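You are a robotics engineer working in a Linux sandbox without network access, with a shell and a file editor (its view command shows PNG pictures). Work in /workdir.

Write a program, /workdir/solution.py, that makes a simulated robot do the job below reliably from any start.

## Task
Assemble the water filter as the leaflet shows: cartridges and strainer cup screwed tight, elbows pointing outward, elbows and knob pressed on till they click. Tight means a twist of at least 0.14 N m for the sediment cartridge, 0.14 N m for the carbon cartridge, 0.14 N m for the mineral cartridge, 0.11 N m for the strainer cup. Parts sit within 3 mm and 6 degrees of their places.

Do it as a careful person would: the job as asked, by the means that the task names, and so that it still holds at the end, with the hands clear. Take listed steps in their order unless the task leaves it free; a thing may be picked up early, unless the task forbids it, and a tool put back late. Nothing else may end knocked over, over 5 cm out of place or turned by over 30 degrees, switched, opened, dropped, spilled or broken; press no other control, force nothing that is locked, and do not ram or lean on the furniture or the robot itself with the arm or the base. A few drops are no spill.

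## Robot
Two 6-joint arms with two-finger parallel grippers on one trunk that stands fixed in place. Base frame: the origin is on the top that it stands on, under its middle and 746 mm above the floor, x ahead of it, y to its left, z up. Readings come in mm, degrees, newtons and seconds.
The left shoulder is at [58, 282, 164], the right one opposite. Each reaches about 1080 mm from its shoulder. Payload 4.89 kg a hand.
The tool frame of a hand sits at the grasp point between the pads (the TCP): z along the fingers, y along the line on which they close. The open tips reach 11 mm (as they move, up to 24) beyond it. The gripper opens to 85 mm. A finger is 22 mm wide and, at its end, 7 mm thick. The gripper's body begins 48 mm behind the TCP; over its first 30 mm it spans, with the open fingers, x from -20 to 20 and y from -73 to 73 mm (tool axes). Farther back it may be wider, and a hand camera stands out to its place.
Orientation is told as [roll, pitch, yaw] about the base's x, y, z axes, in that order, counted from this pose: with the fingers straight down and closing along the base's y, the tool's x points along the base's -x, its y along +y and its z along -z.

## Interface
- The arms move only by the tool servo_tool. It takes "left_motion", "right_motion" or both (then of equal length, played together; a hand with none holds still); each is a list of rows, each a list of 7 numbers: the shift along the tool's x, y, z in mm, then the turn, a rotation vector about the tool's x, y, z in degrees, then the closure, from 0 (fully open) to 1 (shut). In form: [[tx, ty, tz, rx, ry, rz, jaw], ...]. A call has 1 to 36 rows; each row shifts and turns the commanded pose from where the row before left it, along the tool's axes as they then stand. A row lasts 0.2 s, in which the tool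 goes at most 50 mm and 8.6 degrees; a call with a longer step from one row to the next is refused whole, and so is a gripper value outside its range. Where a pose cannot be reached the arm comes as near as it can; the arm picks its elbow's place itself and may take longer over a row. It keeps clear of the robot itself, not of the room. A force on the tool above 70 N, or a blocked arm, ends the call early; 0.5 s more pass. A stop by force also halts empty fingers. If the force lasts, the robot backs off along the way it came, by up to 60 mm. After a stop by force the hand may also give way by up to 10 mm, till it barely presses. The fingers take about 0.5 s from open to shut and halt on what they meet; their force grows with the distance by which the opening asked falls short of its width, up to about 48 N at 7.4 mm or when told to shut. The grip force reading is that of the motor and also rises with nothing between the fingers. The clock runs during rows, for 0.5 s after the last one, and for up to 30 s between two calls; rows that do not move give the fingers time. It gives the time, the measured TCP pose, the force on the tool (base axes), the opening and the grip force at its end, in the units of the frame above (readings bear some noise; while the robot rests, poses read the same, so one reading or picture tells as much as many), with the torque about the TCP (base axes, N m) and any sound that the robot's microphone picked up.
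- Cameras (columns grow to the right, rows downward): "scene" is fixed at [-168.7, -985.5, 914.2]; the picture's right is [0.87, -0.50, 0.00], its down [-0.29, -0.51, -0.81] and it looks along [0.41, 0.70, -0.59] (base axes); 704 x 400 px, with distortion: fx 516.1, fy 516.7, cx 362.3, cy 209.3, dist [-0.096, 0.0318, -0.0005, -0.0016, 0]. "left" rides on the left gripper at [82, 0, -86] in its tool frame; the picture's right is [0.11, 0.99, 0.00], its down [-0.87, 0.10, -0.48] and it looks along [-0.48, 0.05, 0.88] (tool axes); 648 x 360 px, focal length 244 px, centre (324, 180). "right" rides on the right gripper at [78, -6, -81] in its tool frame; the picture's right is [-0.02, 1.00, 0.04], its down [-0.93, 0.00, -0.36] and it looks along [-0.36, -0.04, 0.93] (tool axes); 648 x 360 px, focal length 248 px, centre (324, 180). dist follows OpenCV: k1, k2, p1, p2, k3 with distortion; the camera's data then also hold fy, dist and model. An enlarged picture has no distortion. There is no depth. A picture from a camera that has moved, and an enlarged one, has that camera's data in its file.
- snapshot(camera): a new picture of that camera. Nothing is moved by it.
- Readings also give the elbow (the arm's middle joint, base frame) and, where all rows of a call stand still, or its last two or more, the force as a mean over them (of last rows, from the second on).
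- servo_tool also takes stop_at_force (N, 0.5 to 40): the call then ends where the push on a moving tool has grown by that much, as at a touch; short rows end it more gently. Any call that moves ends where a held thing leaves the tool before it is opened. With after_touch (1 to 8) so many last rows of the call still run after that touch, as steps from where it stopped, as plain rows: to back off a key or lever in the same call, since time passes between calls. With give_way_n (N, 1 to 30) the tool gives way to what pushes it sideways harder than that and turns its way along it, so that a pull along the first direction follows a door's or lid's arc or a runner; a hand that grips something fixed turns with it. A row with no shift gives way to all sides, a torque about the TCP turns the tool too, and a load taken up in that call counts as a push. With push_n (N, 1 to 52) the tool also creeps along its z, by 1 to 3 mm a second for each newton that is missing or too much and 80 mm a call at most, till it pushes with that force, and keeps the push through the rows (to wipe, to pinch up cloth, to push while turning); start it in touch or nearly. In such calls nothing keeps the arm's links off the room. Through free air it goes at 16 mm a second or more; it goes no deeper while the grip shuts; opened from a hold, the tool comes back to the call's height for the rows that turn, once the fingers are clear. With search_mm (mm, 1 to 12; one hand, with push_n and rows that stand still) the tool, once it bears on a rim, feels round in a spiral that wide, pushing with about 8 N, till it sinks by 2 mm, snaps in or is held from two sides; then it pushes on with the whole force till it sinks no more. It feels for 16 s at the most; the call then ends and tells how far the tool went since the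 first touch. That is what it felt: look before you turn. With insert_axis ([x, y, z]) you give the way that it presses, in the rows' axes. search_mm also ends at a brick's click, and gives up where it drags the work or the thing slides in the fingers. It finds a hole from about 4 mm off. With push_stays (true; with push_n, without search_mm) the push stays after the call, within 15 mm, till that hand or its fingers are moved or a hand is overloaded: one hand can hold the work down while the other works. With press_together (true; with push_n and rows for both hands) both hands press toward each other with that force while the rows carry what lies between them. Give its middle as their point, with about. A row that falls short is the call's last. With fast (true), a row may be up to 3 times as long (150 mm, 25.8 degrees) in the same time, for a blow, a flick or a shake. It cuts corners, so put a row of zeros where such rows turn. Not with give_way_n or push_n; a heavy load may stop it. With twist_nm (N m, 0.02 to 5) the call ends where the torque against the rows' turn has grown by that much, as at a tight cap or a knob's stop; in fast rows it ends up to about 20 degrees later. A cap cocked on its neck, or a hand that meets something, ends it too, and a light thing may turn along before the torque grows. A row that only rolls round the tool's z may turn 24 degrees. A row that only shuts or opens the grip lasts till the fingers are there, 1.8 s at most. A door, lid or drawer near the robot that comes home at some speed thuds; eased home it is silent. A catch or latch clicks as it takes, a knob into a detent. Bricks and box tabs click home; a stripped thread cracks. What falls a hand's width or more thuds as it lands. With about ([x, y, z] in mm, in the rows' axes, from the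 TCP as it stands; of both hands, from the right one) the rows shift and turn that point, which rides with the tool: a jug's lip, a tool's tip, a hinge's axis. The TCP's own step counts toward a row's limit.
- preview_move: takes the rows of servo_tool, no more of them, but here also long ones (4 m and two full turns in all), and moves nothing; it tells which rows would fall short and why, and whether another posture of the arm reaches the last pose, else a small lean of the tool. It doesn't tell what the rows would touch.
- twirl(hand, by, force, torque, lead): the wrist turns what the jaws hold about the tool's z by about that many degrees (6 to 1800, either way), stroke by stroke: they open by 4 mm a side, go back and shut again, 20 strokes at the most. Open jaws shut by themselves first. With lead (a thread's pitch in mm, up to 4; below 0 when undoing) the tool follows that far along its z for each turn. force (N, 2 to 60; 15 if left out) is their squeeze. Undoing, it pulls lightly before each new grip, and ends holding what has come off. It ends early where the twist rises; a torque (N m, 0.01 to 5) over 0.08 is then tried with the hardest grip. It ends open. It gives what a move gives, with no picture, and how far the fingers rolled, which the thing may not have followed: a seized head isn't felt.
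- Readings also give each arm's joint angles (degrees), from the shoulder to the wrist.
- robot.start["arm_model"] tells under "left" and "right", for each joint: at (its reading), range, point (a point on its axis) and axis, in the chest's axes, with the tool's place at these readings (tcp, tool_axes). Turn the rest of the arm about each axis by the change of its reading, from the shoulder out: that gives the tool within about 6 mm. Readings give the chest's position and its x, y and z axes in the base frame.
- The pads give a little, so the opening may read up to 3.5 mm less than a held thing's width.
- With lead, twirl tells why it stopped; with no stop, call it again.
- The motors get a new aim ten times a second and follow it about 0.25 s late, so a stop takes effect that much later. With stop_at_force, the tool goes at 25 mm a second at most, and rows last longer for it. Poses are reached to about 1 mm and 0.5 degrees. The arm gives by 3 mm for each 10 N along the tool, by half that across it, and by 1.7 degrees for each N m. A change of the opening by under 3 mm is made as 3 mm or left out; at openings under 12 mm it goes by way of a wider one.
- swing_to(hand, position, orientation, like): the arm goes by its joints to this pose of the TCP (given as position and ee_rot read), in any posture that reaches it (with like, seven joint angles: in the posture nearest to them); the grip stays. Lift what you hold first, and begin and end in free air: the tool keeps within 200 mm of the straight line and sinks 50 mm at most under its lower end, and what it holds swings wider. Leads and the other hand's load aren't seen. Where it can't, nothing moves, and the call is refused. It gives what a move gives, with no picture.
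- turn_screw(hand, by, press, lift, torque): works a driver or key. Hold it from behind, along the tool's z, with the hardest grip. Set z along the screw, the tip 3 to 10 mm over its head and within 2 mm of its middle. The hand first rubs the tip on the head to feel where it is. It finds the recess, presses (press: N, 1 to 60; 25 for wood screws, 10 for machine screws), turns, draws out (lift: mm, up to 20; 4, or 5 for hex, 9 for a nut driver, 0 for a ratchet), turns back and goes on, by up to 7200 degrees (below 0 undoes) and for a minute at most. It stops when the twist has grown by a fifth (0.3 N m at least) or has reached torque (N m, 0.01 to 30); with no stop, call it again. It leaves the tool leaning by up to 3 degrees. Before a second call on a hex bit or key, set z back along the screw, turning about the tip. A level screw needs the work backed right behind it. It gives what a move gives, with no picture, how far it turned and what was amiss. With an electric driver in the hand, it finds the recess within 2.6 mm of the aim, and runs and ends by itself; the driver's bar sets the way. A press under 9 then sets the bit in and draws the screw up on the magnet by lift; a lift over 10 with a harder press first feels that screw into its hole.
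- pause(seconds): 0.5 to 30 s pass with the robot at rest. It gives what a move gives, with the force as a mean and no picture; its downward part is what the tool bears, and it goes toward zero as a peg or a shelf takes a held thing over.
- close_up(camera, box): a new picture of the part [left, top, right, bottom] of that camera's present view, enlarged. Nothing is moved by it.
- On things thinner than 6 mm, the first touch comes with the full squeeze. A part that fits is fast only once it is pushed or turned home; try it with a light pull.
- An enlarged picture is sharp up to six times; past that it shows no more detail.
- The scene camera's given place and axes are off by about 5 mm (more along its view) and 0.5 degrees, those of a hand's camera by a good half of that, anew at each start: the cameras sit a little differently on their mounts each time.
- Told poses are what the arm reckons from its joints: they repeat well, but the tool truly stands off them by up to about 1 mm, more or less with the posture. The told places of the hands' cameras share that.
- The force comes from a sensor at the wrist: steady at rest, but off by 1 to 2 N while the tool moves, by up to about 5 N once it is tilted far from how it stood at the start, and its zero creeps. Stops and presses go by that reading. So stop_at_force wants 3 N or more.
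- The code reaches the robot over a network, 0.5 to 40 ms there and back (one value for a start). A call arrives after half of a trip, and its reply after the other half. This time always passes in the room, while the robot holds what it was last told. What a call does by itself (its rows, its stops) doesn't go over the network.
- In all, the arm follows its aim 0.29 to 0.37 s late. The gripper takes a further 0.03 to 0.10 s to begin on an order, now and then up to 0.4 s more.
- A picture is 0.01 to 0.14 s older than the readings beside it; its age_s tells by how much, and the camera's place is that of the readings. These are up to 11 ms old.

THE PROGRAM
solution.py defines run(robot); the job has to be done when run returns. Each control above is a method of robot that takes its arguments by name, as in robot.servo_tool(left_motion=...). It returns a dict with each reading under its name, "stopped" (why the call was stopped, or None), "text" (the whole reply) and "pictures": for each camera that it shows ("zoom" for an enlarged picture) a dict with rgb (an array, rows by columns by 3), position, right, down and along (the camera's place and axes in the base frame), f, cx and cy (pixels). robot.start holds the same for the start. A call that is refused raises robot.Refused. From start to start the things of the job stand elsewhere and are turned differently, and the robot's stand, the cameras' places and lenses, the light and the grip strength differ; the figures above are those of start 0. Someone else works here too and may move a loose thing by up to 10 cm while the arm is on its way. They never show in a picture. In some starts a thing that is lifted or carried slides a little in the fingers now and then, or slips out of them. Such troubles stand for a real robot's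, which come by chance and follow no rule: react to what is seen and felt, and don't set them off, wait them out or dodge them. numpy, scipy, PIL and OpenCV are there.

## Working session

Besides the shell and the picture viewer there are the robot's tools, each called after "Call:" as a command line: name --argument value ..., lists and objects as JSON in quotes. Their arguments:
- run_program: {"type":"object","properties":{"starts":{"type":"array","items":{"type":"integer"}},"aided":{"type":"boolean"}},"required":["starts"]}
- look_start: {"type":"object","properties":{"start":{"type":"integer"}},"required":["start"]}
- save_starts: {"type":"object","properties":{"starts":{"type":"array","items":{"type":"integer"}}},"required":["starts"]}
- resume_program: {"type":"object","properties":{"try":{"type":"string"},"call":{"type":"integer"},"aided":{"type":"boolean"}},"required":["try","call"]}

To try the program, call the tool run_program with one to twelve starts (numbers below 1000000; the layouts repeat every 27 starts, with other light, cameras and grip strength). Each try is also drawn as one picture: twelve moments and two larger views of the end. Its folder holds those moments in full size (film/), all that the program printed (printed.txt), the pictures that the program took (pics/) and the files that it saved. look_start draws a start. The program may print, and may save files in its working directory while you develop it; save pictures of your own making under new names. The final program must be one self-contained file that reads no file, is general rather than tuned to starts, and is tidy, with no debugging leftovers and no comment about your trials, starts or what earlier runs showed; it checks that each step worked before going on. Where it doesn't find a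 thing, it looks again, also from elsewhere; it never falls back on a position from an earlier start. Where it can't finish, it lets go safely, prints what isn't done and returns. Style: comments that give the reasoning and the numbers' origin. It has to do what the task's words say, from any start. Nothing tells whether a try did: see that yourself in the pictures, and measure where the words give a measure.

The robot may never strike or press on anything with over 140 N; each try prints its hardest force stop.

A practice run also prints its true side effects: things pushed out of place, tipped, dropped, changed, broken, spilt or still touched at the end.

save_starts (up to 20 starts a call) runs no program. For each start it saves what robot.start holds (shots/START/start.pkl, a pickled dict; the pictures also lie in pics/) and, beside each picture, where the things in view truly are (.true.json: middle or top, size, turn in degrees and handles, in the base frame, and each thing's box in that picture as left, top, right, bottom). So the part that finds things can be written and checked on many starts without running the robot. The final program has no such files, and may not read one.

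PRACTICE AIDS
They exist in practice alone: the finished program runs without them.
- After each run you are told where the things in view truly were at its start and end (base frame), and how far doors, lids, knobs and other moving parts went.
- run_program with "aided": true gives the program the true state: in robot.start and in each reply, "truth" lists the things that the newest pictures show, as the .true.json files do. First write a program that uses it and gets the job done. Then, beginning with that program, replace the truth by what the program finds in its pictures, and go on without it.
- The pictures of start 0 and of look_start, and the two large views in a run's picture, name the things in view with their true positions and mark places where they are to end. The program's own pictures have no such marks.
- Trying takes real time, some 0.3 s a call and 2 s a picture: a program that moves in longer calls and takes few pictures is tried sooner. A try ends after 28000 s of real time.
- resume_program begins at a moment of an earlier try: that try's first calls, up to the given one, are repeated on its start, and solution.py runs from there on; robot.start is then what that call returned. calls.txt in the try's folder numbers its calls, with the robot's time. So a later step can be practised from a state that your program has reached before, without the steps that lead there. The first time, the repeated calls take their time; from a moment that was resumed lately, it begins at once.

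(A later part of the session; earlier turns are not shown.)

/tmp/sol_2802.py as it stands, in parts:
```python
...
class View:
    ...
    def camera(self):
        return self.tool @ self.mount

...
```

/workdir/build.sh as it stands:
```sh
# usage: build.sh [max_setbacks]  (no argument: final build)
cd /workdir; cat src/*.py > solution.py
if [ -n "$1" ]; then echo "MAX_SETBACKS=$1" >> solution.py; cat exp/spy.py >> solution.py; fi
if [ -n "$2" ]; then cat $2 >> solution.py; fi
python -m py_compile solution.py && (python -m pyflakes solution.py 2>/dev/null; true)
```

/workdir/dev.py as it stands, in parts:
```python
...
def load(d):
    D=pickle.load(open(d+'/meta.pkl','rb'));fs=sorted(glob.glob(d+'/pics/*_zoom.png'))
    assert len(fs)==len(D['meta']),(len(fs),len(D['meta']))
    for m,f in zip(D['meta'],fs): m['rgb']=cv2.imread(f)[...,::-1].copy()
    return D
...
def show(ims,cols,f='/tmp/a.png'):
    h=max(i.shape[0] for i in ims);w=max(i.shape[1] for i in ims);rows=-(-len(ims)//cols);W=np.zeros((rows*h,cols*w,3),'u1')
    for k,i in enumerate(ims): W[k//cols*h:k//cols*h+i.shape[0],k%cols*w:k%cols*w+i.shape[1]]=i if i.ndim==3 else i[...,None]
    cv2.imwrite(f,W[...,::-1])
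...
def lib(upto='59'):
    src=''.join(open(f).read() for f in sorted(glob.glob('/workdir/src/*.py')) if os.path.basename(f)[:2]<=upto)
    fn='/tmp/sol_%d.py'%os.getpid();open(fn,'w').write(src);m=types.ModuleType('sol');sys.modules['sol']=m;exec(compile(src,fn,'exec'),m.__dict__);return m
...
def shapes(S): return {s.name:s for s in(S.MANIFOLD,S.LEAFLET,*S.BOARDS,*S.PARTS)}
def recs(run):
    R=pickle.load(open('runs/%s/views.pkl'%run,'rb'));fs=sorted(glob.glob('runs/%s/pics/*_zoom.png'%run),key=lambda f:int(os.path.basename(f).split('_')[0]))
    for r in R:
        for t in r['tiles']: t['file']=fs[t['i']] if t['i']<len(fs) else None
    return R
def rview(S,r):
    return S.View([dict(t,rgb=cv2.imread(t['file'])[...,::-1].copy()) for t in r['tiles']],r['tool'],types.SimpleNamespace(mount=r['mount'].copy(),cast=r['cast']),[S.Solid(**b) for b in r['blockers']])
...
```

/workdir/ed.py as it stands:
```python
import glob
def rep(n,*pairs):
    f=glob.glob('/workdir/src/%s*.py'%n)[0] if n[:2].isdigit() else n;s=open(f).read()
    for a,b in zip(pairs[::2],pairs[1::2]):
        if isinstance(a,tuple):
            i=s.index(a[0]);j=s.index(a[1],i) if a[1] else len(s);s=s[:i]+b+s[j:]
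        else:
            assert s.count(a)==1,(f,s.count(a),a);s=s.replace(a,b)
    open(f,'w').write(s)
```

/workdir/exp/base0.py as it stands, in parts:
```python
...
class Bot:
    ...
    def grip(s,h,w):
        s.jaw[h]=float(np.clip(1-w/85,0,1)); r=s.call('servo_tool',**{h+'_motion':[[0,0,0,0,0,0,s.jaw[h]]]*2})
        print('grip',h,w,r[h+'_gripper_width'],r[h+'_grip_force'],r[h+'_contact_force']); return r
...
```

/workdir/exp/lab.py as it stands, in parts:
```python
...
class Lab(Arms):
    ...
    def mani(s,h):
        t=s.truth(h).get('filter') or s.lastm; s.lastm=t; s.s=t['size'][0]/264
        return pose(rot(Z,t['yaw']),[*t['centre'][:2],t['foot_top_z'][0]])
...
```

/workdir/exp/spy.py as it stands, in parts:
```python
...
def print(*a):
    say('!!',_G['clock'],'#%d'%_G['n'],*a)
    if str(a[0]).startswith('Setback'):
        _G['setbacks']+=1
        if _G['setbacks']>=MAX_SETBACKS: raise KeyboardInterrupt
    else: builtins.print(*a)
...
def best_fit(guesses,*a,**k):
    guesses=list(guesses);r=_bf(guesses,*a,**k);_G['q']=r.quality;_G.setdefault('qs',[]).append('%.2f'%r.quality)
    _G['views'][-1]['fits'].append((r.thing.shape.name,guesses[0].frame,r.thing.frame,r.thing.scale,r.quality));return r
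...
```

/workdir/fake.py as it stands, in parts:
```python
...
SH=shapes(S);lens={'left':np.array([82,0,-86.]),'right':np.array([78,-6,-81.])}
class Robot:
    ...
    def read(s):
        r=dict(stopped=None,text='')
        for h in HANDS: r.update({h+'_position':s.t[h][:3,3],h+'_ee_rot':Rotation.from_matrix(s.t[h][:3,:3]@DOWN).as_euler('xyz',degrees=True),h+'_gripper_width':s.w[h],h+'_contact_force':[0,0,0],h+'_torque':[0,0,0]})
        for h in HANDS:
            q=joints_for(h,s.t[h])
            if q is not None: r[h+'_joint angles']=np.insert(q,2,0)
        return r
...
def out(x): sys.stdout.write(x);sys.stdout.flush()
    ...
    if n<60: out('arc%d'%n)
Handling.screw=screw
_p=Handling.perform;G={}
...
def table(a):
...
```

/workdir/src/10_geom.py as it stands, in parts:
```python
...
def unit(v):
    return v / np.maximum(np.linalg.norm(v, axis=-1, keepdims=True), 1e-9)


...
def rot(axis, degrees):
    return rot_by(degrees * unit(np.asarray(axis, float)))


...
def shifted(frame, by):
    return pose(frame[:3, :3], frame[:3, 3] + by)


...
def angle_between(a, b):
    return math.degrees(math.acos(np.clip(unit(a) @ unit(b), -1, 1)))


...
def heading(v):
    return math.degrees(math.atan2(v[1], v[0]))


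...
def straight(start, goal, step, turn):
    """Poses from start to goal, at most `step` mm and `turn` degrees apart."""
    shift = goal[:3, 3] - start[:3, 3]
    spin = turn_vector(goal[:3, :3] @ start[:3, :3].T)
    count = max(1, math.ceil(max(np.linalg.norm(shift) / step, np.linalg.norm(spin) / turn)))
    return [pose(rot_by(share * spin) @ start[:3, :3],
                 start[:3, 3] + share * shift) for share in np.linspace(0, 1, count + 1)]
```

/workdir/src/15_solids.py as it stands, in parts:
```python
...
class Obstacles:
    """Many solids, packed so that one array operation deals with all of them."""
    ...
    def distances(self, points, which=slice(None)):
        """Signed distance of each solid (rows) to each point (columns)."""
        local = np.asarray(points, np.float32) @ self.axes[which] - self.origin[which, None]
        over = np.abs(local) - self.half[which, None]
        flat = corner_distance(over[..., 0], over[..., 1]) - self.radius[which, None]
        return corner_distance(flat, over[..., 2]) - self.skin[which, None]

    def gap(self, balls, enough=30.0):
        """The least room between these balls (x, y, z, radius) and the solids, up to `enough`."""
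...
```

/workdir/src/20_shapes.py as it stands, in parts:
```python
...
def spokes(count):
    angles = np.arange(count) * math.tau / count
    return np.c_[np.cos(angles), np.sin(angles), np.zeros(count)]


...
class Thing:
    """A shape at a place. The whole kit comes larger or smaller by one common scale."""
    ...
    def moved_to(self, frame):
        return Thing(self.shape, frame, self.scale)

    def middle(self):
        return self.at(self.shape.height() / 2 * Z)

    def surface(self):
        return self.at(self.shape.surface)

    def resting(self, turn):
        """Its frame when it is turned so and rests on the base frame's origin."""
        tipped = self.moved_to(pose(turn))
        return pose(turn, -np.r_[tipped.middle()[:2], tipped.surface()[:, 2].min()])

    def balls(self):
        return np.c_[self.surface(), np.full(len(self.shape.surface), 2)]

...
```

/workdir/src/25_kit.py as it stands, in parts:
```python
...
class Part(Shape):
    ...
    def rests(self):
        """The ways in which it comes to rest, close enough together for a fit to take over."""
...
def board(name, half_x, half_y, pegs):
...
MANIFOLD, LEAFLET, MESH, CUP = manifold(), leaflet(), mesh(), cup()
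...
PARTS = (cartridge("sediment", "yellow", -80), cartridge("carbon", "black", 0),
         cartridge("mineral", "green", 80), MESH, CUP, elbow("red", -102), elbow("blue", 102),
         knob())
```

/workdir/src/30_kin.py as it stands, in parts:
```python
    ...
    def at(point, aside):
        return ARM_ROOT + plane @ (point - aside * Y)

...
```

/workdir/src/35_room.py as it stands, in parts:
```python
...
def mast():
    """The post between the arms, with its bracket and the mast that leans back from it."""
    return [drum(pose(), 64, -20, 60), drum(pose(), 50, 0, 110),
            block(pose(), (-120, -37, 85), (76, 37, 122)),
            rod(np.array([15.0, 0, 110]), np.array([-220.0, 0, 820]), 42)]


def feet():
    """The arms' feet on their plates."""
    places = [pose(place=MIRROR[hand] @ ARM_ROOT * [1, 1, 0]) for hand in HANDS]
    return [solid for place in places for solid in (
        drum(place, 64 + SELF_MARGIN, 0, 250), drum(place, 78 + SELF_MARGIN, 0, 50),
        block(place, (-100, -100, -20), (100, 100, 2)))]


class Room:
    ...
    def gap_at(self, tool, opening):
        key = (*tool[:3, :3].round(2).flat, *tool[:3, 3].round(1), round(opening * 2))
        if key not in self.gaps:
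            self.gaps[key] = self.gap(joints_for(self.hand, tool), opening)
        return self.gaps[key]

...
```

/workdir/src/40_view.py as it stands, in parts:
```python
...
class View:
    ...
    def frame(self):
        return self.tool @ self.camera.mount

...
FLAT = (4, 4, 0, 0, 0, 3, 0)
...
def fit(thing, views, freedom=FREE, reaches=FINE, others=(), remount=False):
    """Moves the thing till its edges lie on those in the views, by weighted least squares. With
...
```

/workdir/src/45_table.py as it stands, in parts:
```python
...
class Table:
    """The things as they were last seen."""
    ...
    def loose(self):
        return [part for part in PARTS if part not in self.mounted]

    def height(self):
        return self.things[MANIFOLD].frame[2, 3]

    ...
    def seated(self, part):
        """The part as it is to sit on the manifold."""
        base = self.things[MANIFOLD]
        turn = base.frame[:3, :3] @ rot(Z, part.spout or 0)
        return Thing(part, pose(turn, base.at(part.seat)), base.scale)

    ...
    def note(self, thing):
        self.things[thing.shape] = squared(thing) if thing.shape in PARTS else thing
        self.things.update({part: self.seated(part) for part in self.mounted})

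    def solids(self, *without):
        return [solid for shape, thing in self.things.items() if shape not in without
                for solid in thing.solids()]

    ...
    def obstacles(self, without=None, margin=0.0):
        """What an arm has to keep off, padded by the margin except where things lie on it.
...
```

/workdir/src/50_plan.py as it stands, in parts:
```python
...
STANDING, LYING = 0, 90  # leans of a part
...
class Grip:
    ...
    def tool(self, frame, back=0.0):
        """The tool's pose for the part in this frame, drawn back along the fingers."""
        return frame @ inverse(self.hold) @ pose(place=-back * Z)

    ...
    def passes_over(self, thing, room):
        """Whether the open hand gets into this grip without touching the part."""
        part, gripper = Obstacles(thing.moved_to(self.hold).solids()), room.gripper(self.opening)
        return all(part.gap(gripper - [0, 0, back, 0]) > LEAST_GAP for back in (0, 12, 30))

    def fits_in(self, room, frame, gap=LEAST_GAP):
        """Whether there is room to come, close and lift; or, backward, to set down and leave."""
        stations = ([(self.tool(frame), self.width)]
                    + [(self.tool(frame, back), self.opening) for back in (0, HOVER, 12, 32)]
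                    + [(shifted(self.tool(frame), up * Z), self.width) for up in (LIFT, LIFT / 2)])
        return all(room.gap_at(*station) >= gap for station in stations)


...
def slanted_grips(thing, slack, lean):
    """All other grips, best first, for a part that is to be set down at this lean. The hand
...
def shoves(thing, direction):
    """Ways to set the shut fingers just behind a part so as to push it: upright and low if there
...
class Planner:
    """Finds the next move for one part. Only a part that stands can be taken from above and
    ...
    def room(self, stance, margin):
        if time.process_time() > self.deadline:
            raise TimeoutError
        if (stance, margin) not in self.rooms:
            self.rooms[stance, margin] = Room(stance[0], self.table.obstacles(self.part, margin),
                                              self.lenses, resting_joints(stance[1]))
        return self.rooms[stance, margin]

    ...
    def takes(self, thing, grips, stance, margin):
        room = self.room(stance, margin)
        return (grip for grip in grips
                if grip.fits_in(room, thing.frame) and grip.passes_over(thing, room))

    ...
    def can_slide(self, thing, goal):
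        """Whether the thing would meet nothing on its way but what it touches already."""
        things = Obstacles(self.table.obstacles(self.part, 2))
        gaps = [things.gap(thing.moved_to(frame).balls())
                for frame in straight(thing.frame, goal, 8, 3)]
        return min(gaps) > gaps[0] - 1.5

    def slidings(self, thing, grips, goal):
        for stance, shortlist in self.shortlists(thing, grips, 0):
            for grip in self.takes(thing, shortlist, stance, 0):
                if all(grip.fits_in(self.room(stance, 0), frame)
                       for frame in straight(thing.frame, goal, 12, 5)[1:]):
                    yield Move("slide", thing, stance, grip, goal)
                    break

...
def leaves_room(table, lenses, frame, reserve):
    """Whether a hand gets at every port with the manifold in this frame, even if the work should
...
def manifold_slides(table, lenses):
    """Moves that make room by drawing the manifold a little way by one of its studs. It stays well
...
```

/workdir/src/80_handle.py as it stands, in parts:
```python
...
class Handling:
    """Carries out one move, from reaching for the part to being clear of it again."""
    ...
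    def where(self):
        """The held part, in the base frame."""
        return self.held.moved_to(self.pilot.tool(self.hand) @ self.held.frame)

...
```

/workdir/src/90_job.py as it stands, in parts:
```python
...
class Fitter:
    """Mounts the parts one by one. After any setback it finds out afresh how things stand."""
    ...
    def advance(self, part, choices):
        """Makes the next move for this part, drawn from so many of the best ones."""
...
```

```bash
cd /workdir && python - <<'EOF'
import glob,re,numpy as np
R=[]
for f in sorted(glob.glob('runs/*/log.txt')):
    if int(f[5:8])<19: continue
    t=open(f).read();c=re.findall(r'calibrate mani \[([-\d. ]+)\].*ERR\[([-\d. ]+)\].* s([\d.]+)/([\d.]+)',t)
    q=[float(x) for x in re.findall(r'inspect mani.* q([\d.]+)',t)];m=[float(x) for x in re.findall(r'seat (?:sedi|carb|mine|mesh|stra).*misfit\[\S+ (\S+)',t)]
    if len(c)==2 and len(q)>10:
        e=[np.array(x[1].split(),float) for x in c];R.append([*e[0],*e[1],*(e[0]-e[1]),min(q),max(m)])
R=np.array(R);np.set_printoptions(precision=2,suppress=True,linewidth=150)
print(len(R));print(R.mean(0));print(R.std(0));print(np.abs(R).max(0));print(R[np.argsort(-np.abs(R[:,8]))[:8]]);print(np.sort(R[:,9])[:10])
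EOF
sed -n '/^def fit/,/^def best_fit/p' src/40_view.py; sed -n '/^class Camera/,/^class View/p' src/40_view.py; grep -n "^FLAT\|^FREE\|^FINE\|^COARSE\|^UPRIGHT" -B1 src/*.py
```

```text
def fit(thing, views, freedom=FREE, reaches=FINE, others=(), remount=False):
    """Moves the thing till its edges lie on those in the views, by weighted least squares. With
    `remount` the camera's place on the hand, which the views share, is corrected as well."""
    freedom = np.r_[freedom, np.repeat([3, 0.5], 3) * remount]
    gone = np.zeros(len(freedom))
    for reach in reaches:
        middle, normal, pull = thing.middle(), np.eye(len(freedom)), -gone
        for view in views:
            points, across, offsets, trust = view.match(thing, reach, others)
            axes, eye = view.frame()[:3, :3], view.frame()[:3, 3]
            effect = freedom * np.c_[
                across, np.radians(np.cross(points - middle, across)),
                (across * (points - middle)).sum(axis=1),
                -across @ axes, -np.radians(np.cross(points - eye, across)) @ axes]
            weighted = effect.T * trust / (2 * reach) ** 2
            normal, pull = normal + weighted @ effect, pull + weighted @ offsets
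        step = np.linalg.solve(normal, pull)
        gone += step
        shift, spin, (growth,), slide, swivel = np.split(step * freedom, [3, 6, 7, 10])
        frame = turned(thing.frame, rot_by(spin), middle)
        frame = shifted(frame, shift + growth * (frame[:3, 3] - middle))
        thing = Thing(thing.shape, frame, thing.scale * (1 + growth))
        views[0].camera.mount = views[0].camera.mount @ pose(rot_by(swivel), slide)
    return thing


def sweep(thing, frames, shifts, views, step, samples):
    """The evidence for the thing in each of the frames (rows), shifted by each shift (columns)."""
    shape, axes, places = thing.shape, frames[:, :3, :3], frames[:, :3, 3]
    spots = np.broadcast_to(shape.spots, (len(frames), *shape.spots.shape))
    paints = np.tile([8 + PAINTS.index(paint) for paint in shape.paints], (len(frames), 1))
    scores = np.zeros((len(frames), len(shifts)), np.float32)
    # Within a patch of the table the thing shows much the same outline.
    patches = (shifts - shifts.min(axis=0)) // 130 @ [1, 100, 0]
    for view, patch in itertools.product(views, np.unique(patches)):
        camera, here = view.frame(), shifts[patches == patch]
        sight = camera[:3, 3] - here.mean(axis=0)
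        cell = max(1, round(0.5 * step * view.focal / camera[2, 3]))
        chart = view.chart(cell)
        eyes = np.einsum("fi,fij->fj", sight - places, axes) / thing.scale
        points, directions, shows = shape.outline(eyes)
        shows = np.c_[shows, shape.in_sight(shape.spots, eyes)]
        to_camera = axes.transpose(0, 2, 1) @ camera[:3, :3]
        points = (thing.scale * np.hstack([points, spots]) @ to_camera
                  + ((places - sight) @ camera[:3, :3])[:, None])
        across = np.cross(points[:, :directions.shape[1]], directions @ to_camera)
        headings = np.round(np.arctan2(across[..., 1], across[..., 0]) * 8 / math.pi)
        layers = np.c_[headings.astype(int) % 8, paints]
        # An even pick of what shows, weighted to stand for all of it.
        weights = shows.sum(axis=1) / samples
        picks = np.take_along_axis(np.argsort(~shows, axis=1, kind="stable"),
                                   np.outer(weights, np.arange(samples) + 0.5).astype(int), 1)
        lens = np.c_[view.focal * X, view.focal * Y, [*(view.centre + 1.5 * cell), cell]]
        moves = (lens @ camera[:3, :3].T @ (here - here.mean(axis=0)).T).astype(np.float32)
        for row, pick in enumerate(picks):
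            placed = (lens @ points[row, pick].T).astype(np.float32)
            u, v, depth = placed[:, :, None] + moves[:, None]
            cells = ((v / depth).clip(0, chart.shape[1] - 1).astype(np.int32) * chart.shape[2]
                     + (u / depth).clip(0, chart.shape[2] - 1).astype(np.int32))
            found = chart.take(cells + layers[row, pick, None] * chart[0].size)
            scores[row, patches == patch] += found.sum(axis=0, dtype=np.int32) * weights[row]
    return scores


def candidates(thing, turns, spots, views, step, count):
    """The likeliest placings of the thing, turned in one of these ways and resting on one of these
    spots, which lie `step` apart. A quick first pass leaves few spots for the thorough one."""
    frames = np.array([thing.resting(turn) for turn in turns])
    batches = np.array_split(frames, math.ceil(len(frames) / 32))  # to spare memory
    if len(spots) > 1500:
        quick = [sweep(thing, batch, spots, views, step, 24).max(axis=0) for batch in batches]
        spots = spots[np.argsort(-np.max(quick, axis=0))[:1500]]
    scores = np.vstack([sweep(thing, batch, spots, views, step, 120) for batch in batches])
    for _ in range(count):
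        row, column = np.unravel_index(scores.argmax(), scores.shape)
        yield thing.moved_to(shifted(frames[row], spots[column]))
        # What lies within 35 degrees and three steps of it would only give the same fit again.
        alike = np.einsum("aij,ij->a", turns, turns[row]) > 1 + 2 * math.cos(math.radians(35))
        scores[np.ix_(alike, np.linalg.norm(spots - spots[column], axis=1) < 3 * step)] = -np.inf


class Sighting:
    """A fitted thing with the evidence for it: `weight` in all, which ranks rival fits, and
    `quality` per sample in sight. Where paints count, a coloured thing is nothing without its
    colour on the faces that are seen squarely; the others mirror the table. From close by paints
    don't count, since the hand's shadow takes the colour away."""

    def __init__(self, thing, views, others, reach, painted):
        layers = np.array([PAINTS.index(paint) for paint in thing.shape.paints])
        evidence, colour = [np.zeros(20)], 0.0  # the zeros keep a glimpse from counting for much
        for view in views:
            evidence.append(view.match(thing, reach, others)[3] - CHANCE)
            if painted:
                shows, rgb = view.colours_of(thing, others)
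                paints = np.vstack(list(paint_evidence(rgb[None] / view.camera.cast)))
                evidence.append(paints[layers[shows], shows])
                colour += evidence[-1] @ (view.facing(thing) * (layers < len(HUES)))[shows]
        evidence = np.concatenate(evidence) - (colour < 0)
        self.thing, self.weight, self.quality = thing, evidence.sum(), evidence.mean()


def best_fit(guesses, views, freedom=FREE, reaches=FINE, others=(), retries=0, painted=True):
class Camera:
    """A hand's camera. Its mount and colour cast are corrected once it has seen the manifold."""

    def __init__(self, picture, tool):
        axes = Rotation.from_matrix(np.c_[picture["right"], picture["down"], picture["along"]])
        self.mount = inverse(tool) @ pose(axes.as_matrix(), picture["position"])
        self.focal, self.size = picture["f"], np.array(picture["rgb"].shape[1::-1])
        self.cast = np.ones(3, np.float32)


class View:
src/40_view.py-162-# How far a guess may be off: shifts along and turns about the base's axes, and scale.
src/40_view.py:163:FREE = (4, 4, 4, 12, 12, 12, 0)
src/40_view.py:164:UPRIGHT = (4, 4, 4, 0, 0, 12, 0)
src/40_view.py:165:FLAT = (4, 4, 0, 0, 0, 3, 0)
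src/40_view.py-166-# How far each round of a fit looks for edges, in mm.
src/40_view.py:167:FINE, COARSE = (3, 2, 1.5, 1, 0.7, 0.5, 0.3, 0.3), (6, 5, 4, 3, 2, 1.5, 1, 1)Traceback (most recent call last):
  File "<stdin>", line 8, in <module>
ValueError: max() iterable argument is empty
```

```bash
cd /workdir && cat > t37.py <<'EOF'
import glob,re,sys,numpy as np
R=[];N=[]
for f in sorted(glob.glob('runs/*/log.txt')):
    if int(f[5:8])<int(sys.argv[1]): continue
    t=open(f).read();c=re.findall(r'calibrate mani \[([-\d. ]+)\].*ERR\[([-\d. ]+)\].* s([\d.]+)/([\d.]+)',t)
    q=[float(x) for x in re.findall(r'inspect mani.* q([\d.]+)',t)];m=[float(x) for x in re.findall(r'seat (?:sedi|carb|mine|mesh|stra).*misfit\[\S+ (\S+)',t)]
    if len(c)==2 and len(q)>10 and m:
        e=[np.array(x[1].split(),float) for x in c];R.append([*e[0],*e[1],*(e[0]-e[1]),min(q),max(m)]);N.append(f[5:-8])
R=np.array(R);np.set_printoptions(precision=2,suppress=True,linewidth=150)
print(len(R));print(R.mean(0));print(R.std(0));print(np.abs(R).max(0))
for i in np.argsort(-np.abs(R[:,8]))[:7]: print(N[i],R[i])
print(np.sort(R[:,9])[:10])
EOF
python t37.py 19; cat vw.py
```

```text
46
[ 0.03  0.02  0.38 -0.    0.15  0.22  0.04 -0.13  0.16  0.35  1.  ]
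[0.46 0.39 0.54 0.49 0.47 0.52 0.46 0.44 0.54 0.06 0.65]
[1.1  0.8  2.1  1.1  1.7  1.7  1.2  1.3  2.   0.44 2.6 ]
041_start271 [-0.2  -0.1   0.3   0.7   0.6  -1.7  -0.9  -0.7   2.    0.17  2.6 ]
028_start122 [-0.7   0.    2.1  -0.6  -0.1   0.7  -0.1   0.1   1.4   0.28  1.5 ]
019_start3 [-0.5  -0.1   1.2  -0.3   0.2   0.2  -0.2  -0.3   1.    0.18  1.2 ]
031_start128 [ 0.2  -0.3  -0.3  -0.   -0.3   0.6   0.2   0.   -0.9   0.24 -0.1 ]
041_start418 [ 0.4   0.7   0.6   0.4  -0.   -0.2   0.    0.7   0.8   0.27  0.6 ]
019_start13 [-0.    0.   -0.2   0.6   0.8   0.6  -0.6  -0.8  -0.8   0.32  1.  ]
028_start120 [ 0.3   0.2   0.1   0.2   0.   -0.7   0.1   0.2   0.8   0.27  0.7 ]
[0.17 0.18 0.24 0.24 0.27 0.27 0.28 0.28 0.28 0.29]
# vw.py run:call ... : last view at or before this call with its fit
from dev import *
S=lib();SH=shapes(S);ims=[]
for a in sys.argv[1:]:
    run,n=a.split(':');R=recs(run);r=R[int(n[1:])] if n[0]=='v' else [r for r in R if r['n']<=int(n)][-1];v=rview(S,r);name,g,f,sc,q=r['fits'][-1]
    if r['tag']=='inspect_hold': f=r['tool']@f
    t=S.Thing(SH[name],f,sc);print(a,r['tag'],name,'q%.2f'%q)
    ims+=[draw(S,v,[t],1.5,256,dots=False),draw(S,v,[t],1.5,256)]
show(ims,4)
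```

```bash
cd /workdir && export OMP_NUM_THREADS=1 OPENBLAS_NUM_THREADS=1 && sed -n 31,70p dev.py && cat > t38.py <<'EOF'
from dev import *
S=lib();SH=shapes(S)
for run in sys.argv[1:]:
    o={'left':[],'right':[]}
    for r in recs(run):
        if r['tag']!='inspect' or not r['fits'] or r['fits'][-1][0]!='manifold': continue
        v=rview(S,r);name,g,f,sc,q=r['fits'][-1];others=[s for k,t in r['table'].items() if k!='manifold' for s in S.Thing(SH[k],*t).solids()]
        s=S.best_fit([S.Thing(S.MANIFOLD,g,sc)],[v],(4,4,1,0,0,3,0),S.FINE,others,4,False)
        u=r['truth']['filter manifold']
        o[r['hand']].append((s.thing.frame[2,3]-f[2,3],q,s.quality,np.linalg.norm(s.thing.frame[:2,3]-f[:2,3])))
    print(run,*['%s n%d dz %.2f+-%.2f qmin %.2f>%.2f dxy%.1f |'%(h[0],len(a),*(lambda a:(a[:,0].mean(),a[:,0].std(),a[:,1].min(),a[:,2].min(),a[:,3].max()))(np.array(a))) for h,a in o.items() if a],flush=True)
EOF
python t38.py 041_start271 028_start122 031_start128 041_start418 041_start24 041_start270 041_start272 041_start413 041_start415
```

```text
    src=''.join(open(f).read() for f in sorted(glob.glob('/workdir/src/*.py')) if os.path.basename(f)[:2]<=upto)
    fn='/tmp/sol_%d.py'%os.getpid();open(fn,'w').write(src);m=types.ModuleType('sol');sys.modules['sol']=m;exec(compile(src,fn,'exec'),m.__dict__);return m
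def view(S,D,h,tag,mount):
    ms=[m for m in D['meta'] if m['hand']==h and m['tag']==tag];m=ms[0]
    bl=[S.block(m['tool'],lo,hi) for lo,hi,_ in S.gripper_boxes(m['w'],mount[:3,3])[:-1]]+[S.rod(*l) for l in S.arm_links(h,m['q'])[:4]+S.arm_links(S.OTHER[h],m['qo'])[:2]]
    return S.View(ms,m['tool'],types.SimpleNamespace(mount=mount,cast=D.get('cast',{}).get(h,np.ones(3,'f4'))),bl)
def draw(S,v,things,crop=None,size=320,reach=.4,dots=True):
    im=v.rgb.copy();o=np.zeros(2);k=1
    if crop is not None:
        t=things[0];P=v.pixels(t.at(t.shape.edges[:,:3]));c=(P.min(0)+P.max(0))/2;r=(P.max(0)-P.min(0)).max()*crop;k=size/r;o=c-r/2
        im=cv2.warpAffine(im,np.c_[k*np.eye(2),-k*o],(size,size),flags=cv2.INTER_CUBIC)
    for t in things if dots else []:
        p,a,off,tr=v.match(t,reach,[])
        for q,w in zip((v.pixels(p)-o)*k,tr): cv2.circle(im,tuple(np.round(q*8).astype(int)),8,(0,255,0) if w>.4 else (255,0,255),-1,cv2.LINE_AA,3)
    return im
np.set_printoptions(precision=2,suppress=True,linewidth=200)
def calibrated(S,s):
    D=load('runs/011_start%d'%s);f='/tmp/cal%d.pkl'%s
    if not os.path.exists(f):
        t=D['truth']['filter manifold'];out={}
        for h in S.HANDS:
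            M=D['mount'][h].copy();V=[view(S,D,h,'cal%d'%k,M) for k in range(7)]
            T=S.Thing(S.MANIFOLD,S.pose(S.rot(S.Z,t['yaw']),[*t['centre'][:2],t['foot_top_z'][0]]),t['size'][0]/264)
            F=S.fit(T,V,(5,5,5,0,0,3,.03),(5,5,4,4,3,3,2,2,1.5,1,1,.7,.5,.5),remount=True);out[h]=(M,F.frame,F.scale);out[h+'c']=S.colour_cast(F,V)
        pickle.dump(out,open(f,'wb'))
    out=pickle.load(open(f,'rb'));D['told']=D['mount'];D['mount']={h:out[h][0] for h in S.HANDS};D['cast']={h:out[h+'c'] for h in S.HANDS};D['man']=S.Thing(S.MANIFOLD,*out['left'][1:]);return D
def shapes(S): return {s.name:s for s in(S.MANIFOLD,S.LEAFLET,*S.BOARDS,*S.PARTS)}
def recs(run):
    R=pickle.load(open('runs/%s/views.pkl'%run,'rb'));fs=sorted(glob.glob('runs/%s/pics/*_zoom.png'%run),key=lambda f:int(os.path.basename(f).split('_')[0]))
    for r in R:
        for t in r['tiles']: t['file']=fs[t['i']] if t['i']<len(fs) else None
    return R
def rview(S,r):
    return S.View([dict(t,rgb=cv2.imread(t['file'])[...,::-1].copy()) for t in r['tiles']],r['tool'],types.SimpleNamespace(mount=r['mount'].copy(),cast=r['cast']),[S.Solid(**b) for b in r['blockers']])
def rtable(S,r):
    T=S.Table();SH=shapes(S);T.surveyed=True;T.things={SH[k]:S.Thing(SH[k],*v) for k,v in r['table'].items()};T.mounted=[SH[k] for k in r['mounted']];return T
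def moved(run):
    last={}
    for i,r in enumerate(recs(run)):
        for k,t in r['truth'].items():
041_start271 l n17 dz 2.52+-0.26 qmin 0.17>0.40 dxy1.6 | r n7 dz 0.53+-0.18 qmin 0.38>0.42 dxy0.3 |
028_start122 l n7 dz 1.95+-0.32 qmin 0.28>0.52 dxy0.7 | r n14 dz 0.35+-0.31 qmin 0.35>0.38 dxy0.4 |
031_start128 l n9 dz -1.40+-0.33 qmin 0.24>0.38 dxy0.8 | r n12 dz 0.46+-0.26 qmin 0.32>0.39 dxy0.5 |
041_start418 l n9 dz 1.02+-0.14 qmin 0.27>0.34 dxy0.3 | r n11 dz 0.45+-0.28 qmin 0.36>0.42 dxy0.4 |
041_start24 l n6 dz 0.11+-0.27 qmin 0.52>0.54 dxy0.2 | r n14 dz 0.57+-0.30 qmin 0.38>0.41 dxy0.6 |
041_start270 l n9 dz -0.13+-0.14 qmin 0.39>0.39 dxy0.1 | r n11 dz 0.27+-0.24 qmin 0.37>0.42 dxy0.3 |
041_start272 l n6 dz 0.93+-0.15 qmin 0.45>0.56 dxy0.4 | r n14 dz 0.21+-0.13 qmin 0.43>0.43 dxy0.2 |
041_start413 l n8 dz 0.46+-0.17 qmin 0.48>0.50 dxy0.2 | r n13 dz 0.09+-0.20 qmin 0.44>0.45 dxy0.1 |
041_start415 l n12 dz 1.39+-0.43 qmin 0.30>0.42 dxy0.9 | r n8 dz 0.28+-0.13 qmin 0.42>0.42 dxy0.2 |
```

```bash
cd /workdir && export OMP_NUM_THREADS=1 OPENBLAS_NUM_THREADS=1 && cat > t39.py <<'EOF'
from dev import *
S=lib();SH=shapes(S)
for run in sys.argv[1:]:
    o={'left':[],'right':[]};R=recs(run);C=[r for r in R if r['tag']=='calibrate'];h2=C[-1]['hand'];C=[r for r in C if r['hand']==h2]
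    V=[rview(S,r) for r in C]
    for v in V: v.camera=V[0].camera
    first=S.Thing(S.MANIFOLD,*C[0]['table']['manifold'])
    b=S.fit(first,V,S.FLAT,(5,5,4,4,3,3,2,2,1.5,1,1,.7,.5,.5),remount=True);M=V[0].camera.mount;del V
    for r in R:
        if r['tag']!='inspect' or not r['fits'] or r['fits'][-1][0]!='manifold': continue
        v=rview(S,r);name,g,f,sc,q=r['fits'][-1];dz=b.frame[2,3]-g[2,3]
        others=[s for k,t in r['table'].items() if k!='manifold' for s in S.Thing(SH[k],S.shifted(t[0],dz*S.Z),t[1]).solids()]
        if r['hand']==h2: dm=(M-r['mount'])[:3,3];v.camera.mount=M.copy()
        g=[S.Thing(S.MANIFOLD,S.shifted(g,dz*S.Z),b.scale)]
        s=S.best_fit(g,[v],(4,4,1,0,0,3,0),S.FINE,others,4,False);s0=S.best_fit(g,[v],S.FLAT,S.FINE,others,4,False)
        o[r['hand']].append((s.thing.frame[2,3]-b.frame[2,3],q,s0.quality))
    print(run,*['%s n%d dz %.2f+-%.2f qmin %.2f>%.2f |'%(h[0],len(a),*(lambda a:(a[:,0].mean(),a[:,0].std(),a[:,1].min(),a[:,2].min()))(np.array(a))) for h,a in o.items() if a],dm,flush=True)
EOF
python t39.py 041_start271 028_start122 031_start128 041_start418 041_start24 > /tmp/a.txt & python t39.py 041_start270 041_start272 041_start413 041_start415; wait; cat /tmp/a.txt
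```

```text
041_start270 l n9 dz 0.09+-0.13 qmin 0.39>0.39 | r n11 dz 0.17+-0.23 qmin 0.37>0.39 | [-0.08 -0.04  0.29]
041_start272 l n6 dz 0.36+-0.15 qmin 0.45>0.53 | r n14 dz 0.31+-0.13 qmin 0.43>0.42 | [ 0.13  0.18 -0.62]
041_start413 l n8 dz 0.03+-0.17 qmin 0.48>0.50 | r n13 dz 0.01+-0.23 qmin 0.44>0.44 | [ 0.22  0.26 -0.31]
041_start415 l n12 dz 0.78+-0.48 qmin 0.30>0.33 | r n8 dz 0.57+-0.14 qmin 0.42>0.41 | [ 0.33  0.02 -0.87]
041_start271 l n17 dz 0.43+-0.26 qmin 0.17>0.37 | r n7 dz 0.44+-0.19 qmin 0.38>0.39 | [ 0.88  0.63 -1.93]
028_start122 l n7 dz 0.34+-0.35 qmin 0.28>0.41 | r n14 dz 0.42+-0.33 qmin 0.35>0.33 | [ 1.06  0.28 -1.4 ]
031_start128 l n9 dz 0.01+-0.38 qmin 0.24>0.36 | r n12 dz 0.18+-0.25 qmin 0.32>0.37 | [-0.68 -0.19  1.48]
041_start418 l n9 dz 0.13+-0.14 qmin 0.27>0.34 | r n11 dz 0.52+-0.23 qmin 0.36>0.33 | [ 0.34  0.19 -0.86]
041_start24 l n6 dz 0.44+-0.28 qmin 0.52>0.49 | r n14 dz 0.24+-0.29 qmin 0.38>0.41 | [-0.09  0.09  0.54]
```

```bash
cd /workdir && export OMP_NUM_THREADS=1 OPENBLAS_NUM_THREADS=1 && python - <<'EOF'
from ed import rep
rep('70','''        this kit. Seen from several sides, the manifold shows where it truly sits."""''','''        this kit. Seen from several sides, the manifold shows where it truly sits. The second hand
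        takes over the height and scale that the first has found, so that the two agree."""''',
'''        base = fit(base, views, (5, 5, 5, 0, 0, 3, 0.03), reaches, remount=True)
''','''        freedom = FLAT if self.calibrated else (5, 5, 5, 0, 0, 3, 0.03)
        base = fit(base, views, freedom, reaches, remount=True)
''')
rep('50','''                if grip.fits_in(room, frame):
                    yield frame
''','''                hovering = thing.moved_to(shifted(frame, 7 * Z))
                if room.obstacles.gap(hovering.balls()) > 3 and grip.fits_in(room, frame):
                    yield frame
''','''        """Whether the thing would meet nothing on its way but what it touches already."""
        things = Obstacles(self.table.obstacles(self.part, 2))
        gaps = [things.gap(thing.moved_to(frame).balls())
                for frame in straight(thing.frame, goal, 8, 3)]
        return min(gaps) > gaps[0] - 1.5
''','''        """Whether the thing would keep clear of all others, or only graze what is near already."""
        others = Obstacles(self.table.obstacles(self.part))
        gaps = np.array([others.distances(thing.moved_to(frame).surface()).min(axis=1)
                         for frame in straight(thing.frame, goal, 8, 3)])
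        return np.all(gaps > np.minimum(gaps[0], 1.5) - 1)
''','''        """Pushes that take a part to a better place."""
        for distance, direction in itertools.product(distances, spokes(16)):
''','''        """Pushes that take a part to a better place. Some run just along the manifold's sides, the
        only way out of the groove between it and a board."""
        directions = spokes(16) @ self.table.things[MANIFOLD].frame[:3, :3].T
        for distance, direction in itertools.product(distances, directions):
''')
EOF
cat > drop3.py <<'EOF'
# parts that rolled till they met something; pushes are blocked and deflected by obstacles
from fake import *
import fake
def settle(T,t,O):
    while O.distances(t.surface()).min()>0.5: t=t.moved_to(shifted(t.frame,-0.4*Z))
    return t
def glide(T,t,d,n,deflect):
    O=Obstacles(T.obstacles(t.shape)+mast()+feet());ok=lambda m:O.distances(m.surface()).min()>-0.15;hit=False
    for _ in range(int(n)):
        for a in (0,15,-15,30,-30,45,-45)[:7 if deflect else 1]:
            m=t.moved_to(shifted(t.frame,rot(Z,a)@d/np.cos(np.radians(a))))
            if ok(m): t=settle(T,m,O);break
        else: hit=True;break
    return t,hit
SL={}
def case(n):
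    d=np.random.default_rng(n);L=str(d.integers(27));T=table(L);k=n%8;p=PARTS[k];f='/tmp/slid%s.npy'%L
    if not os.path.exists(f): np.save(f,T.things[MANIFOLD].frame if leaves_room(T,lens,T.things[MANIFOLD].frame,3) else next(manifold_slides(T,lens)).goal)
    T.note(T.things[MANIFOLD].moved_to(np.load(f)))
    T.mounted=list(PARTS[:k]);t=T.things[p];T.note(t);R=p.rests();O=Obstacles(T.obstacles(p)+mast()+feet())
    while True:
        turn=R[d.integers(len(R))]
        if p.spout is not None and d.random()<.3: turn=rot(Z,d.uniform(0,360))@rot(Y,93)@rot(Z,d.uniform(82,278))
        if d.random()<.7 and abs(turn[2,2])<.5: turn=rot(Z,heading(T.things[MANIFOLD].frame[:3,0])-heading(turn[:,2])+90*d.integers(4)+d.normal(0,2))@turn
        s=d.random();xy=s*T.seated(p).middle()+(1-s)*t.middle()+d.uniform(0,90)*rot(Z,d.uniform(0,360))[0]
        m=t.moved_to(shifted(t.resting(turn),[*xy[:2],T.height()+40]))
        if O.distances(np.r_[m.surface(),[m.middle()]]).min()<0.5: continue
        way=unit(np.cross(turn[:,2],Z))*d.choice([-1,1]) if abs(turn[2,2])<.5 else rot(Z,d.uniform(0,360))[0]
        m,hit=glide(T,settle(T,m,O),way,100,False)
        z=m.surface()[:,2].min()-T.height()
        under=O.distances(m.surface()).min(0)<0.8;c=m.surface()[under]
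        if hit and len(c) and np.linalg.norm((c-m.middle())[:,:2],axis=1).min()<(26 if k<3 else 15): T.note(m);return T,p,z
_s=Handling.slide
def slide(s,thing):
    _s(s,thing);v=(s.move.goal-thing.frame)[:3,3];s.table.surveyed=True;out('%d'%np.linalg.norm(v))
    if s.part is not MANIFOLD: s.table.note(glide(s.table,thing,unit(v),np.linalg.norm(v)-3,True)[0])
Handling.slide=slide
class Stop(Exception): pass
if __name__=='__main__':
  for n in (range(*map(int,sys.argv[1].split('-'))) if '-' in sys.argv[1] else map(int,sys.argv[1:])):
    T,p,z=case(n);R=Robot();F=Fitter(R);F.table.__dict__=T.__dict__;G['p']=None
    out('%d %s z%d'%(n,T.things[p].middle()[:2].round().astype(int),z));G['t']=t0=time.process_time()
    try:
        for _ in range(7):
            F.advance(p,0)
            if p in F.table.mounted: out(' ok');break
        else: out(' LOOP')
    except Setback as e: out(' FAIL '+p.name[:4])
    out(' %.0fs\n'%(time.process_time()-t0))
EOF
cat > replay.py <<'EOF'
# replay.py run call : dry run from the table recorded at that call
from drop3 import *
tb=[t for t in pickle.load(open('runs/%s/tabs.pkl'%sys.argv[1],'rb')) if t['n'] in map(int,sys.argv[2:])]
for t in tb:
    T=Table();T.surveyed=True;T.things={SH[k]:Thing(SH[k],*v) for k,v in t['things'].items()};T.mounted=[SH[k] for k in t['mounted']];p=T.loose()[0]
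    F=Fitter(Robot());F.table.__dict__=T.__dict__;G['p']=None;G['t']=time.process_time();out('%d'%t['n'])
    try:
        for _ in range(6):
            F.advance(p,0)
            if p in F.table.mounted: out(' ok');break
    except Setback as e: out(' FAIL')
    out('\n')
EOF
timeout 550 python replay.py 041_start408 912 1056 1204 > /tmp/a.txt 2>&1 & timeout 550 python drop3.py 0-60; wait; cat /tmp/a.txt
```

```text
0 [175 162] z0 se:LlLsL ok 7s
1 [438  56] z0 ca:LsL ok 3s
2 [287 103] z0 mi:Rl!4.0[12s]LsL ok 16s
3 [272  79] z33 me:Ll!3.0LsL ok 4s
4 [254 138] z33 st:RsLarc45 ok 4s
5 [ 374 -108] z0 re:RsR FAIL red  1s
6 [ 299 -123] z0 bl:Ls!4.0[9s]L FAIL blue 10s
7 [ 295 -103] z0 fl:RlRsL FAIL flow 6s
8 [259 321] z0 se:Ls!4.0L ok 8s
9 [342 144] z0 ca:LsL ok 3s
10 [312  32] z0 mi:Ll!4.0[9s]LsL ok 12s
11 [ 358 -279] z19 me:Ls!4.0L ok 4s
12 [ 303 -154] z0 st:RlLsRarc48 ok 8s
13 [208 155] z0 re:Ll!3.0LsR FAIL red  7s
14 [502 159] z0 bl:Ll!3.0LsL FAIL blue 3s
15 [369 -43] z0 fl:RSLIDE[10s]45RlLsR FAIL flow 16s
16 [435 200] z10 se:LsL ok 3s
17 [373 166] z10 ca:LsL ok 3s
18 [328 348] z10 mi:LsL ok 3s
19 [ 327 -106] z0 me:LlLsR ok 5s
20 [321 -78] z0 st:RlLsLarc45 ok 7s
21 [462 -59] z0 re:Rl!4.0RsR FAIL red  5s
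22 [ 427 -174] z0 bl:RlRsR FAIL blue 4s
23 [ 286 -169] z6 fl:RlRsR FAIL flow 5s
24 [360 187] z38 se:LsR ok 3s
25 [464 140] z0 ca:LsL ok 3s
26 [165 136] z0 mi:LSLIDE[13s]25LsL ok 16s
27 [ 418 -162] z0 me:RSLIDE25RlRsR ok 6s
28 [296 102] z26 st:LlRsLarc45 ok 7s
29 [221 -14] z36 re:RlRsL FAIL red  3s
30 [404 -19] z0 bl:R FAIL blue 0s
31 [348 -58] z0 fl:RlLsR FAIL flow 7s
32 [300 220] z0 se:RsL ok 4s
33 [426 247] z0 ca:LsL ok 3s
34 [109 151] z0 mi:L ok 1s
35 [271 -25] z0 me:RSLIDE24RlRsR ok 5s
36 [458 -12] z0 st:RlRsRarc45 ok 5s
37 [323 -57] z0 re:Rl!4.0L35sR FAIL red  5s
38 [ 401 -268] z10 bl:RlRsR FAIL blue 2s
39 [340 -48] z32 fl:RlRsR FAIL flow 5s
40 [260  13] z37 se:LsR ok 3s
41 [302  84] z38 ca:LsL ok 4s
42 [241 368] z10 mi:LsL ok 3s
43 [ 305 -228] z10 me:Rl!3.0RsR ok 5s
44 [ 434 -192] z22 st:RsRarc45 ok 3s
45 [232 159] z34 re:R35s!4.0L FAIL red  5s
46 [ 246 -190] z0 bl:LlRsR FAIL blue 6s
47 [246  32] z0 fl:LsL FAIL flow 2s
48 [85 80] z0 se:LsL ok 5s
49 [275   1] z26 ca:LsL ok 3s
50 [244 149] z0 mi:Ll!4.0[9s]LsL ok 12s
51 [331 138] z32 me:Rl!3.0RsR ok 8s
52 [ 462 -101] z0 st:Rl!3.0RsRarc48 ok 10s
53 [ 257 -175] z0 re:RlLsL FAIL red  5s
54 [292 -60] z0 bl:RlRsL FAIL blue 4s
55 [290  28] z34 FAIL flow 17s
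56 [397 235] z10 se:LlLsL ok 7s
57 [229  42] z0 ca:LsL ok 3s
58 [184  96] z0 mi:LsL ok 3s
59 [ 188 -164] z10 me:RsL ok 3s
912 re:LSLIDE140RlRsR FAIL
1056 re:L35SLIDE[11s]139RlRsL FAIL
1204 re:L35SLIDE140RlRsL FAIL
```

```bash
cd /workdir && export OMP_NUM_THREADS=1 OPENBLAS_NUM_THREADS=1 && sed -i 's/^Handling.screw=screw/Handling.screw=screw;Handling.has_clicked=lambda s:True/' fake.py && cat > t40.py <<'EOF'
from drop3 import *
import builtins;print=builtins.print
t=[t for t in pickle.load(open('runs/041_start408/tabs.pkl','rb')) if t['n']==912][0]
T=Table();T.surveyed=True;T.things={SH[k]:Thing(SH[k],*v) for k,v in t['things'].items()};T.mounted=[SH[k] for k in t['mounted']];p=T.loose()[0]
P=Planner(T,lens,p);th=T.things[p];grips=list(itertools.islice(slanted_grips(th,6,LYING),40));print(len(grips))
for dist in (25,45,80,140):
    for d in spokes(16)@T.things[MANIFOLD].frame[:3,:3].T:
        pu=th.moved_to(shifted(th.frame,dist*d))
        if P.can_slide(th,pu.frame): print(dist,round(heading(d)),[any(P.takes(pu,grips,s,4)) for s in P.stances[:2]],any(P.slidings(th,shoves(th,d),pu.frame)))
d=-T.things[MANIFOLD].frame[:3,1];O=Obstacles(T.obstacles(p))
for k in range(0,41,8):
    g=O.distances(th.moved_to(shifted(th.frame,k*d)).surface()).min(1);print(k,[(int(i),round(float(g[i]),1)) for i in np.where(g<4)[0]])
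EOF
python t40.py
```

```text
30
25 171 [False, False] True
25 -9 [False, False] True
45 171 [False, False] True
45 -9 [False, False] True
80 171 [False, False] True
80 -9 [False, False] True
140 171 [False, False] True
140 -9 [True, True] True
0 [(2, 0.0), (3, 1.4), (5, 0.9), (64, -0.4)]
8 [(2, 0.0), (3, 1.6), (5, 1.0), (64, -0.6)]
16 [(2, 0.0), (3, 3.4), (5, 2.3), (64, -0.6)]
24 [(2, 0.0), (3, 3.7), (5, 2.3), (64, 0.1)]
32 [(2, 0.0), (3, 3.9), (5, 2.3)]
40 [(2, 0.0)]
```

```bash
cd /workdir && export OMP_NUM_THREADS=1 OPENBLAS_NUM_THREADS=1 && head -5 t40.py > t41.py && cat >> t41.py <<'EOF'
d=-T.things[MANIFOLD].frame[:3,1];pu=th.moved_to(shifted(th.frame,80*d))
for g in grips[:30:2]:
    tl=g.tool(pu.frame);print('w%.0f slant %.0f'%(g.width,angle_between(tl[:3,2],-Z)),[[round(P.room(s,m).gap_at(g.tool(pu.frame,b),g.opening),1) for b in(0,65)] for s in P.stances[:2] for m in (4,)],g.passes_over(pu,P.room(P.stances[0],4)))
print(T.things[LEAFLET].frame[:3,3],pu.middle())
EOF
python t41.py
```

```text
30
w38 slant 4 [[-12.4, 16.8], [-12.4, 16.8]] True
w38 slant 18 [[-15.7, 13.5], [-15.7, 13.5]] True
w38 slant 33 [[-15.8, 6.5], [-15.8, 6.5]] True
w38 slant 4 [[-10.3, 16.9], [-10.3, 16.9]] True
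w38 slant 4 [[-13.8, 16.8], [-13.8, 16.8]] True
w38 slant 18 [[-15.7, 13.5], [-15.7, 13.5]] True
w38 slant 27 [[-8.2, 20.0], [-8.2, 20.0]] True
w38 slant 4 [[-9.7, 18.5], [-9.7, 18.5]] True
w38 slant 12 [[-8.8, 20.0], [-8.8, 20.0]] True
w38 slant 12 [[-3.7, 20.0], [-3.7, 20.0]] True
w38 slant 42 [[-6.3, 20.0], [-6.3, 20.0]] True
w38 slant 12 [[1.4, 20.0], [1.4, 20.0]] True
w38 slant 48 [[-15.8, -3.8], [-30.2, -3.8]] True
w38 slant 57 [[-3000.0, -3000.0], [-3.8, -3000.0]] True
w38 slant 63 [[-20.8, -15.6], [-39.5, -15.6]] True
[444.21  60.    -4.69] [ 399.37 -157.99    6.06]
```

```bash
cd /workdir && export OMP_NUM_THREADS=1 OPENBLAS_NUM_THREADS=1 && sh build.sh && (python drop3.py 60-220 > /tmp/a.txt 2>&1 & python drop3.py 220-380 > /tmp/b.txt 2>&1; wait); cat /tmp/a.txt /tmp/b.txt | wc -l; cat /tmp/a.txt /tmp/b.txt | grep -c SLIDE;  cat /tmp/a.txt /tmp/b.txt | grep -v ' ok '
```

```text
Still running in the background as job /tmp/bash_jobs.1000/15204ace8b36 (pid 13020).
```

```bash
cat /tmp/bash_jobs.1000/15204ace8b36/stdout /tmp/bash_jobs.1000/15204ace8b36/stderr; cd /workdir; cat top.py
```

```text
320
36
75 [279  18] z31 FAIL mesh 9s
157 [313 -78] z36 FAIL red  17s
158 [234 -51] z37 FAIL blue 33s
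203 [470  23] z0 me:LSLIDE[20s]12LSLIDE[15s]12LSLIDE[14s]12RSLIDE[15s]12RSLIDE[15s]12RSLIDE[15s]12RSLIDE[16s]12 LOOP 110s
227 [303 -27] z35 FAIL mesh 13s
235 [392  85] z33 FAIL mesh 6s
270 [345  -8] z35 bl:RSLIDE[9s]12RSLIDE11 FAIL blue 20s
286 [218 147] z33 FAIL blue 10s
299 [271  36] z33 me:LSLIDE[13s]12LSLIDE[9s]24LSLIDE24LSLIDE[9s]24LSLIDE24LSLIDE[9s]24LSLIDE24 LOOP 61s
331 [273  97] z34 me:LSLIDE44LSLIDE45LSLIDE45LSLIDE44LSLIDE44LSLIDE45LSLIDE45 LOOP 47s
371 [337 -38] z0 FAIL mesh 20s
# top.py run:view:part[:halfwidth] ... : crop of a recorded view round a part
from dev import *
S=lib();SH=shapes(S);ims=[]
for a in sys.argv[1:]:
    run,n,p,*w=a.split(':');R=recs(run);r=R[int(n)];v=rview(S,r);c=np.array([t for k,t in r['truth'].items() if k.startswith(p)][0]['centre'],float);w=float(w[0]) if w else 110
    P=v.pixels(c);rad=w*v.focal/((c-v.frame()[:3,3])@v.frame()[:3,2]);k=400/(2*rad)
    ims.append(cv2.warpAffine(v.rgb,np.c_[k*np.eye(2),-k*(P-rad)],(400,400),flags=cv2.INTER_CUBIC))
show(ims,min(3,len(ims)))
```

```bash
cd /workdir && export OMP_NUM_THREADS=1 OPENBLAS_NUM_THREADS=1 && cat > t42.py <<'EOF'
from drop3 import *
ims=[]
for n in map(int,sys.argv[1:]):
    T,p,z=case(n);c=T.things[p].middle();im=np.full((260,260,3),255,'u1')
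    for sh,t in T.things.items():
        P=t.at(sh.edges[:,:3]) if sh is not p else t.surface()
        for q in P: cv2.circle(im,(int(130-(q[1]-c[1])*1.2),int(130-(q[0]-c[0])*1.2)),1,(255,0,0) if sh is p else (0,0,0),-1)
    cv2.putText(im,str(n),(2,14),0,.5,(0,0,255));im[0]=im[:,0]=128;ims.append(im)
show(ims,4)
EOF
python t42.py 55 75 157 158 203 227 235 270 286 299 331 371
```

```text
(no output)
```

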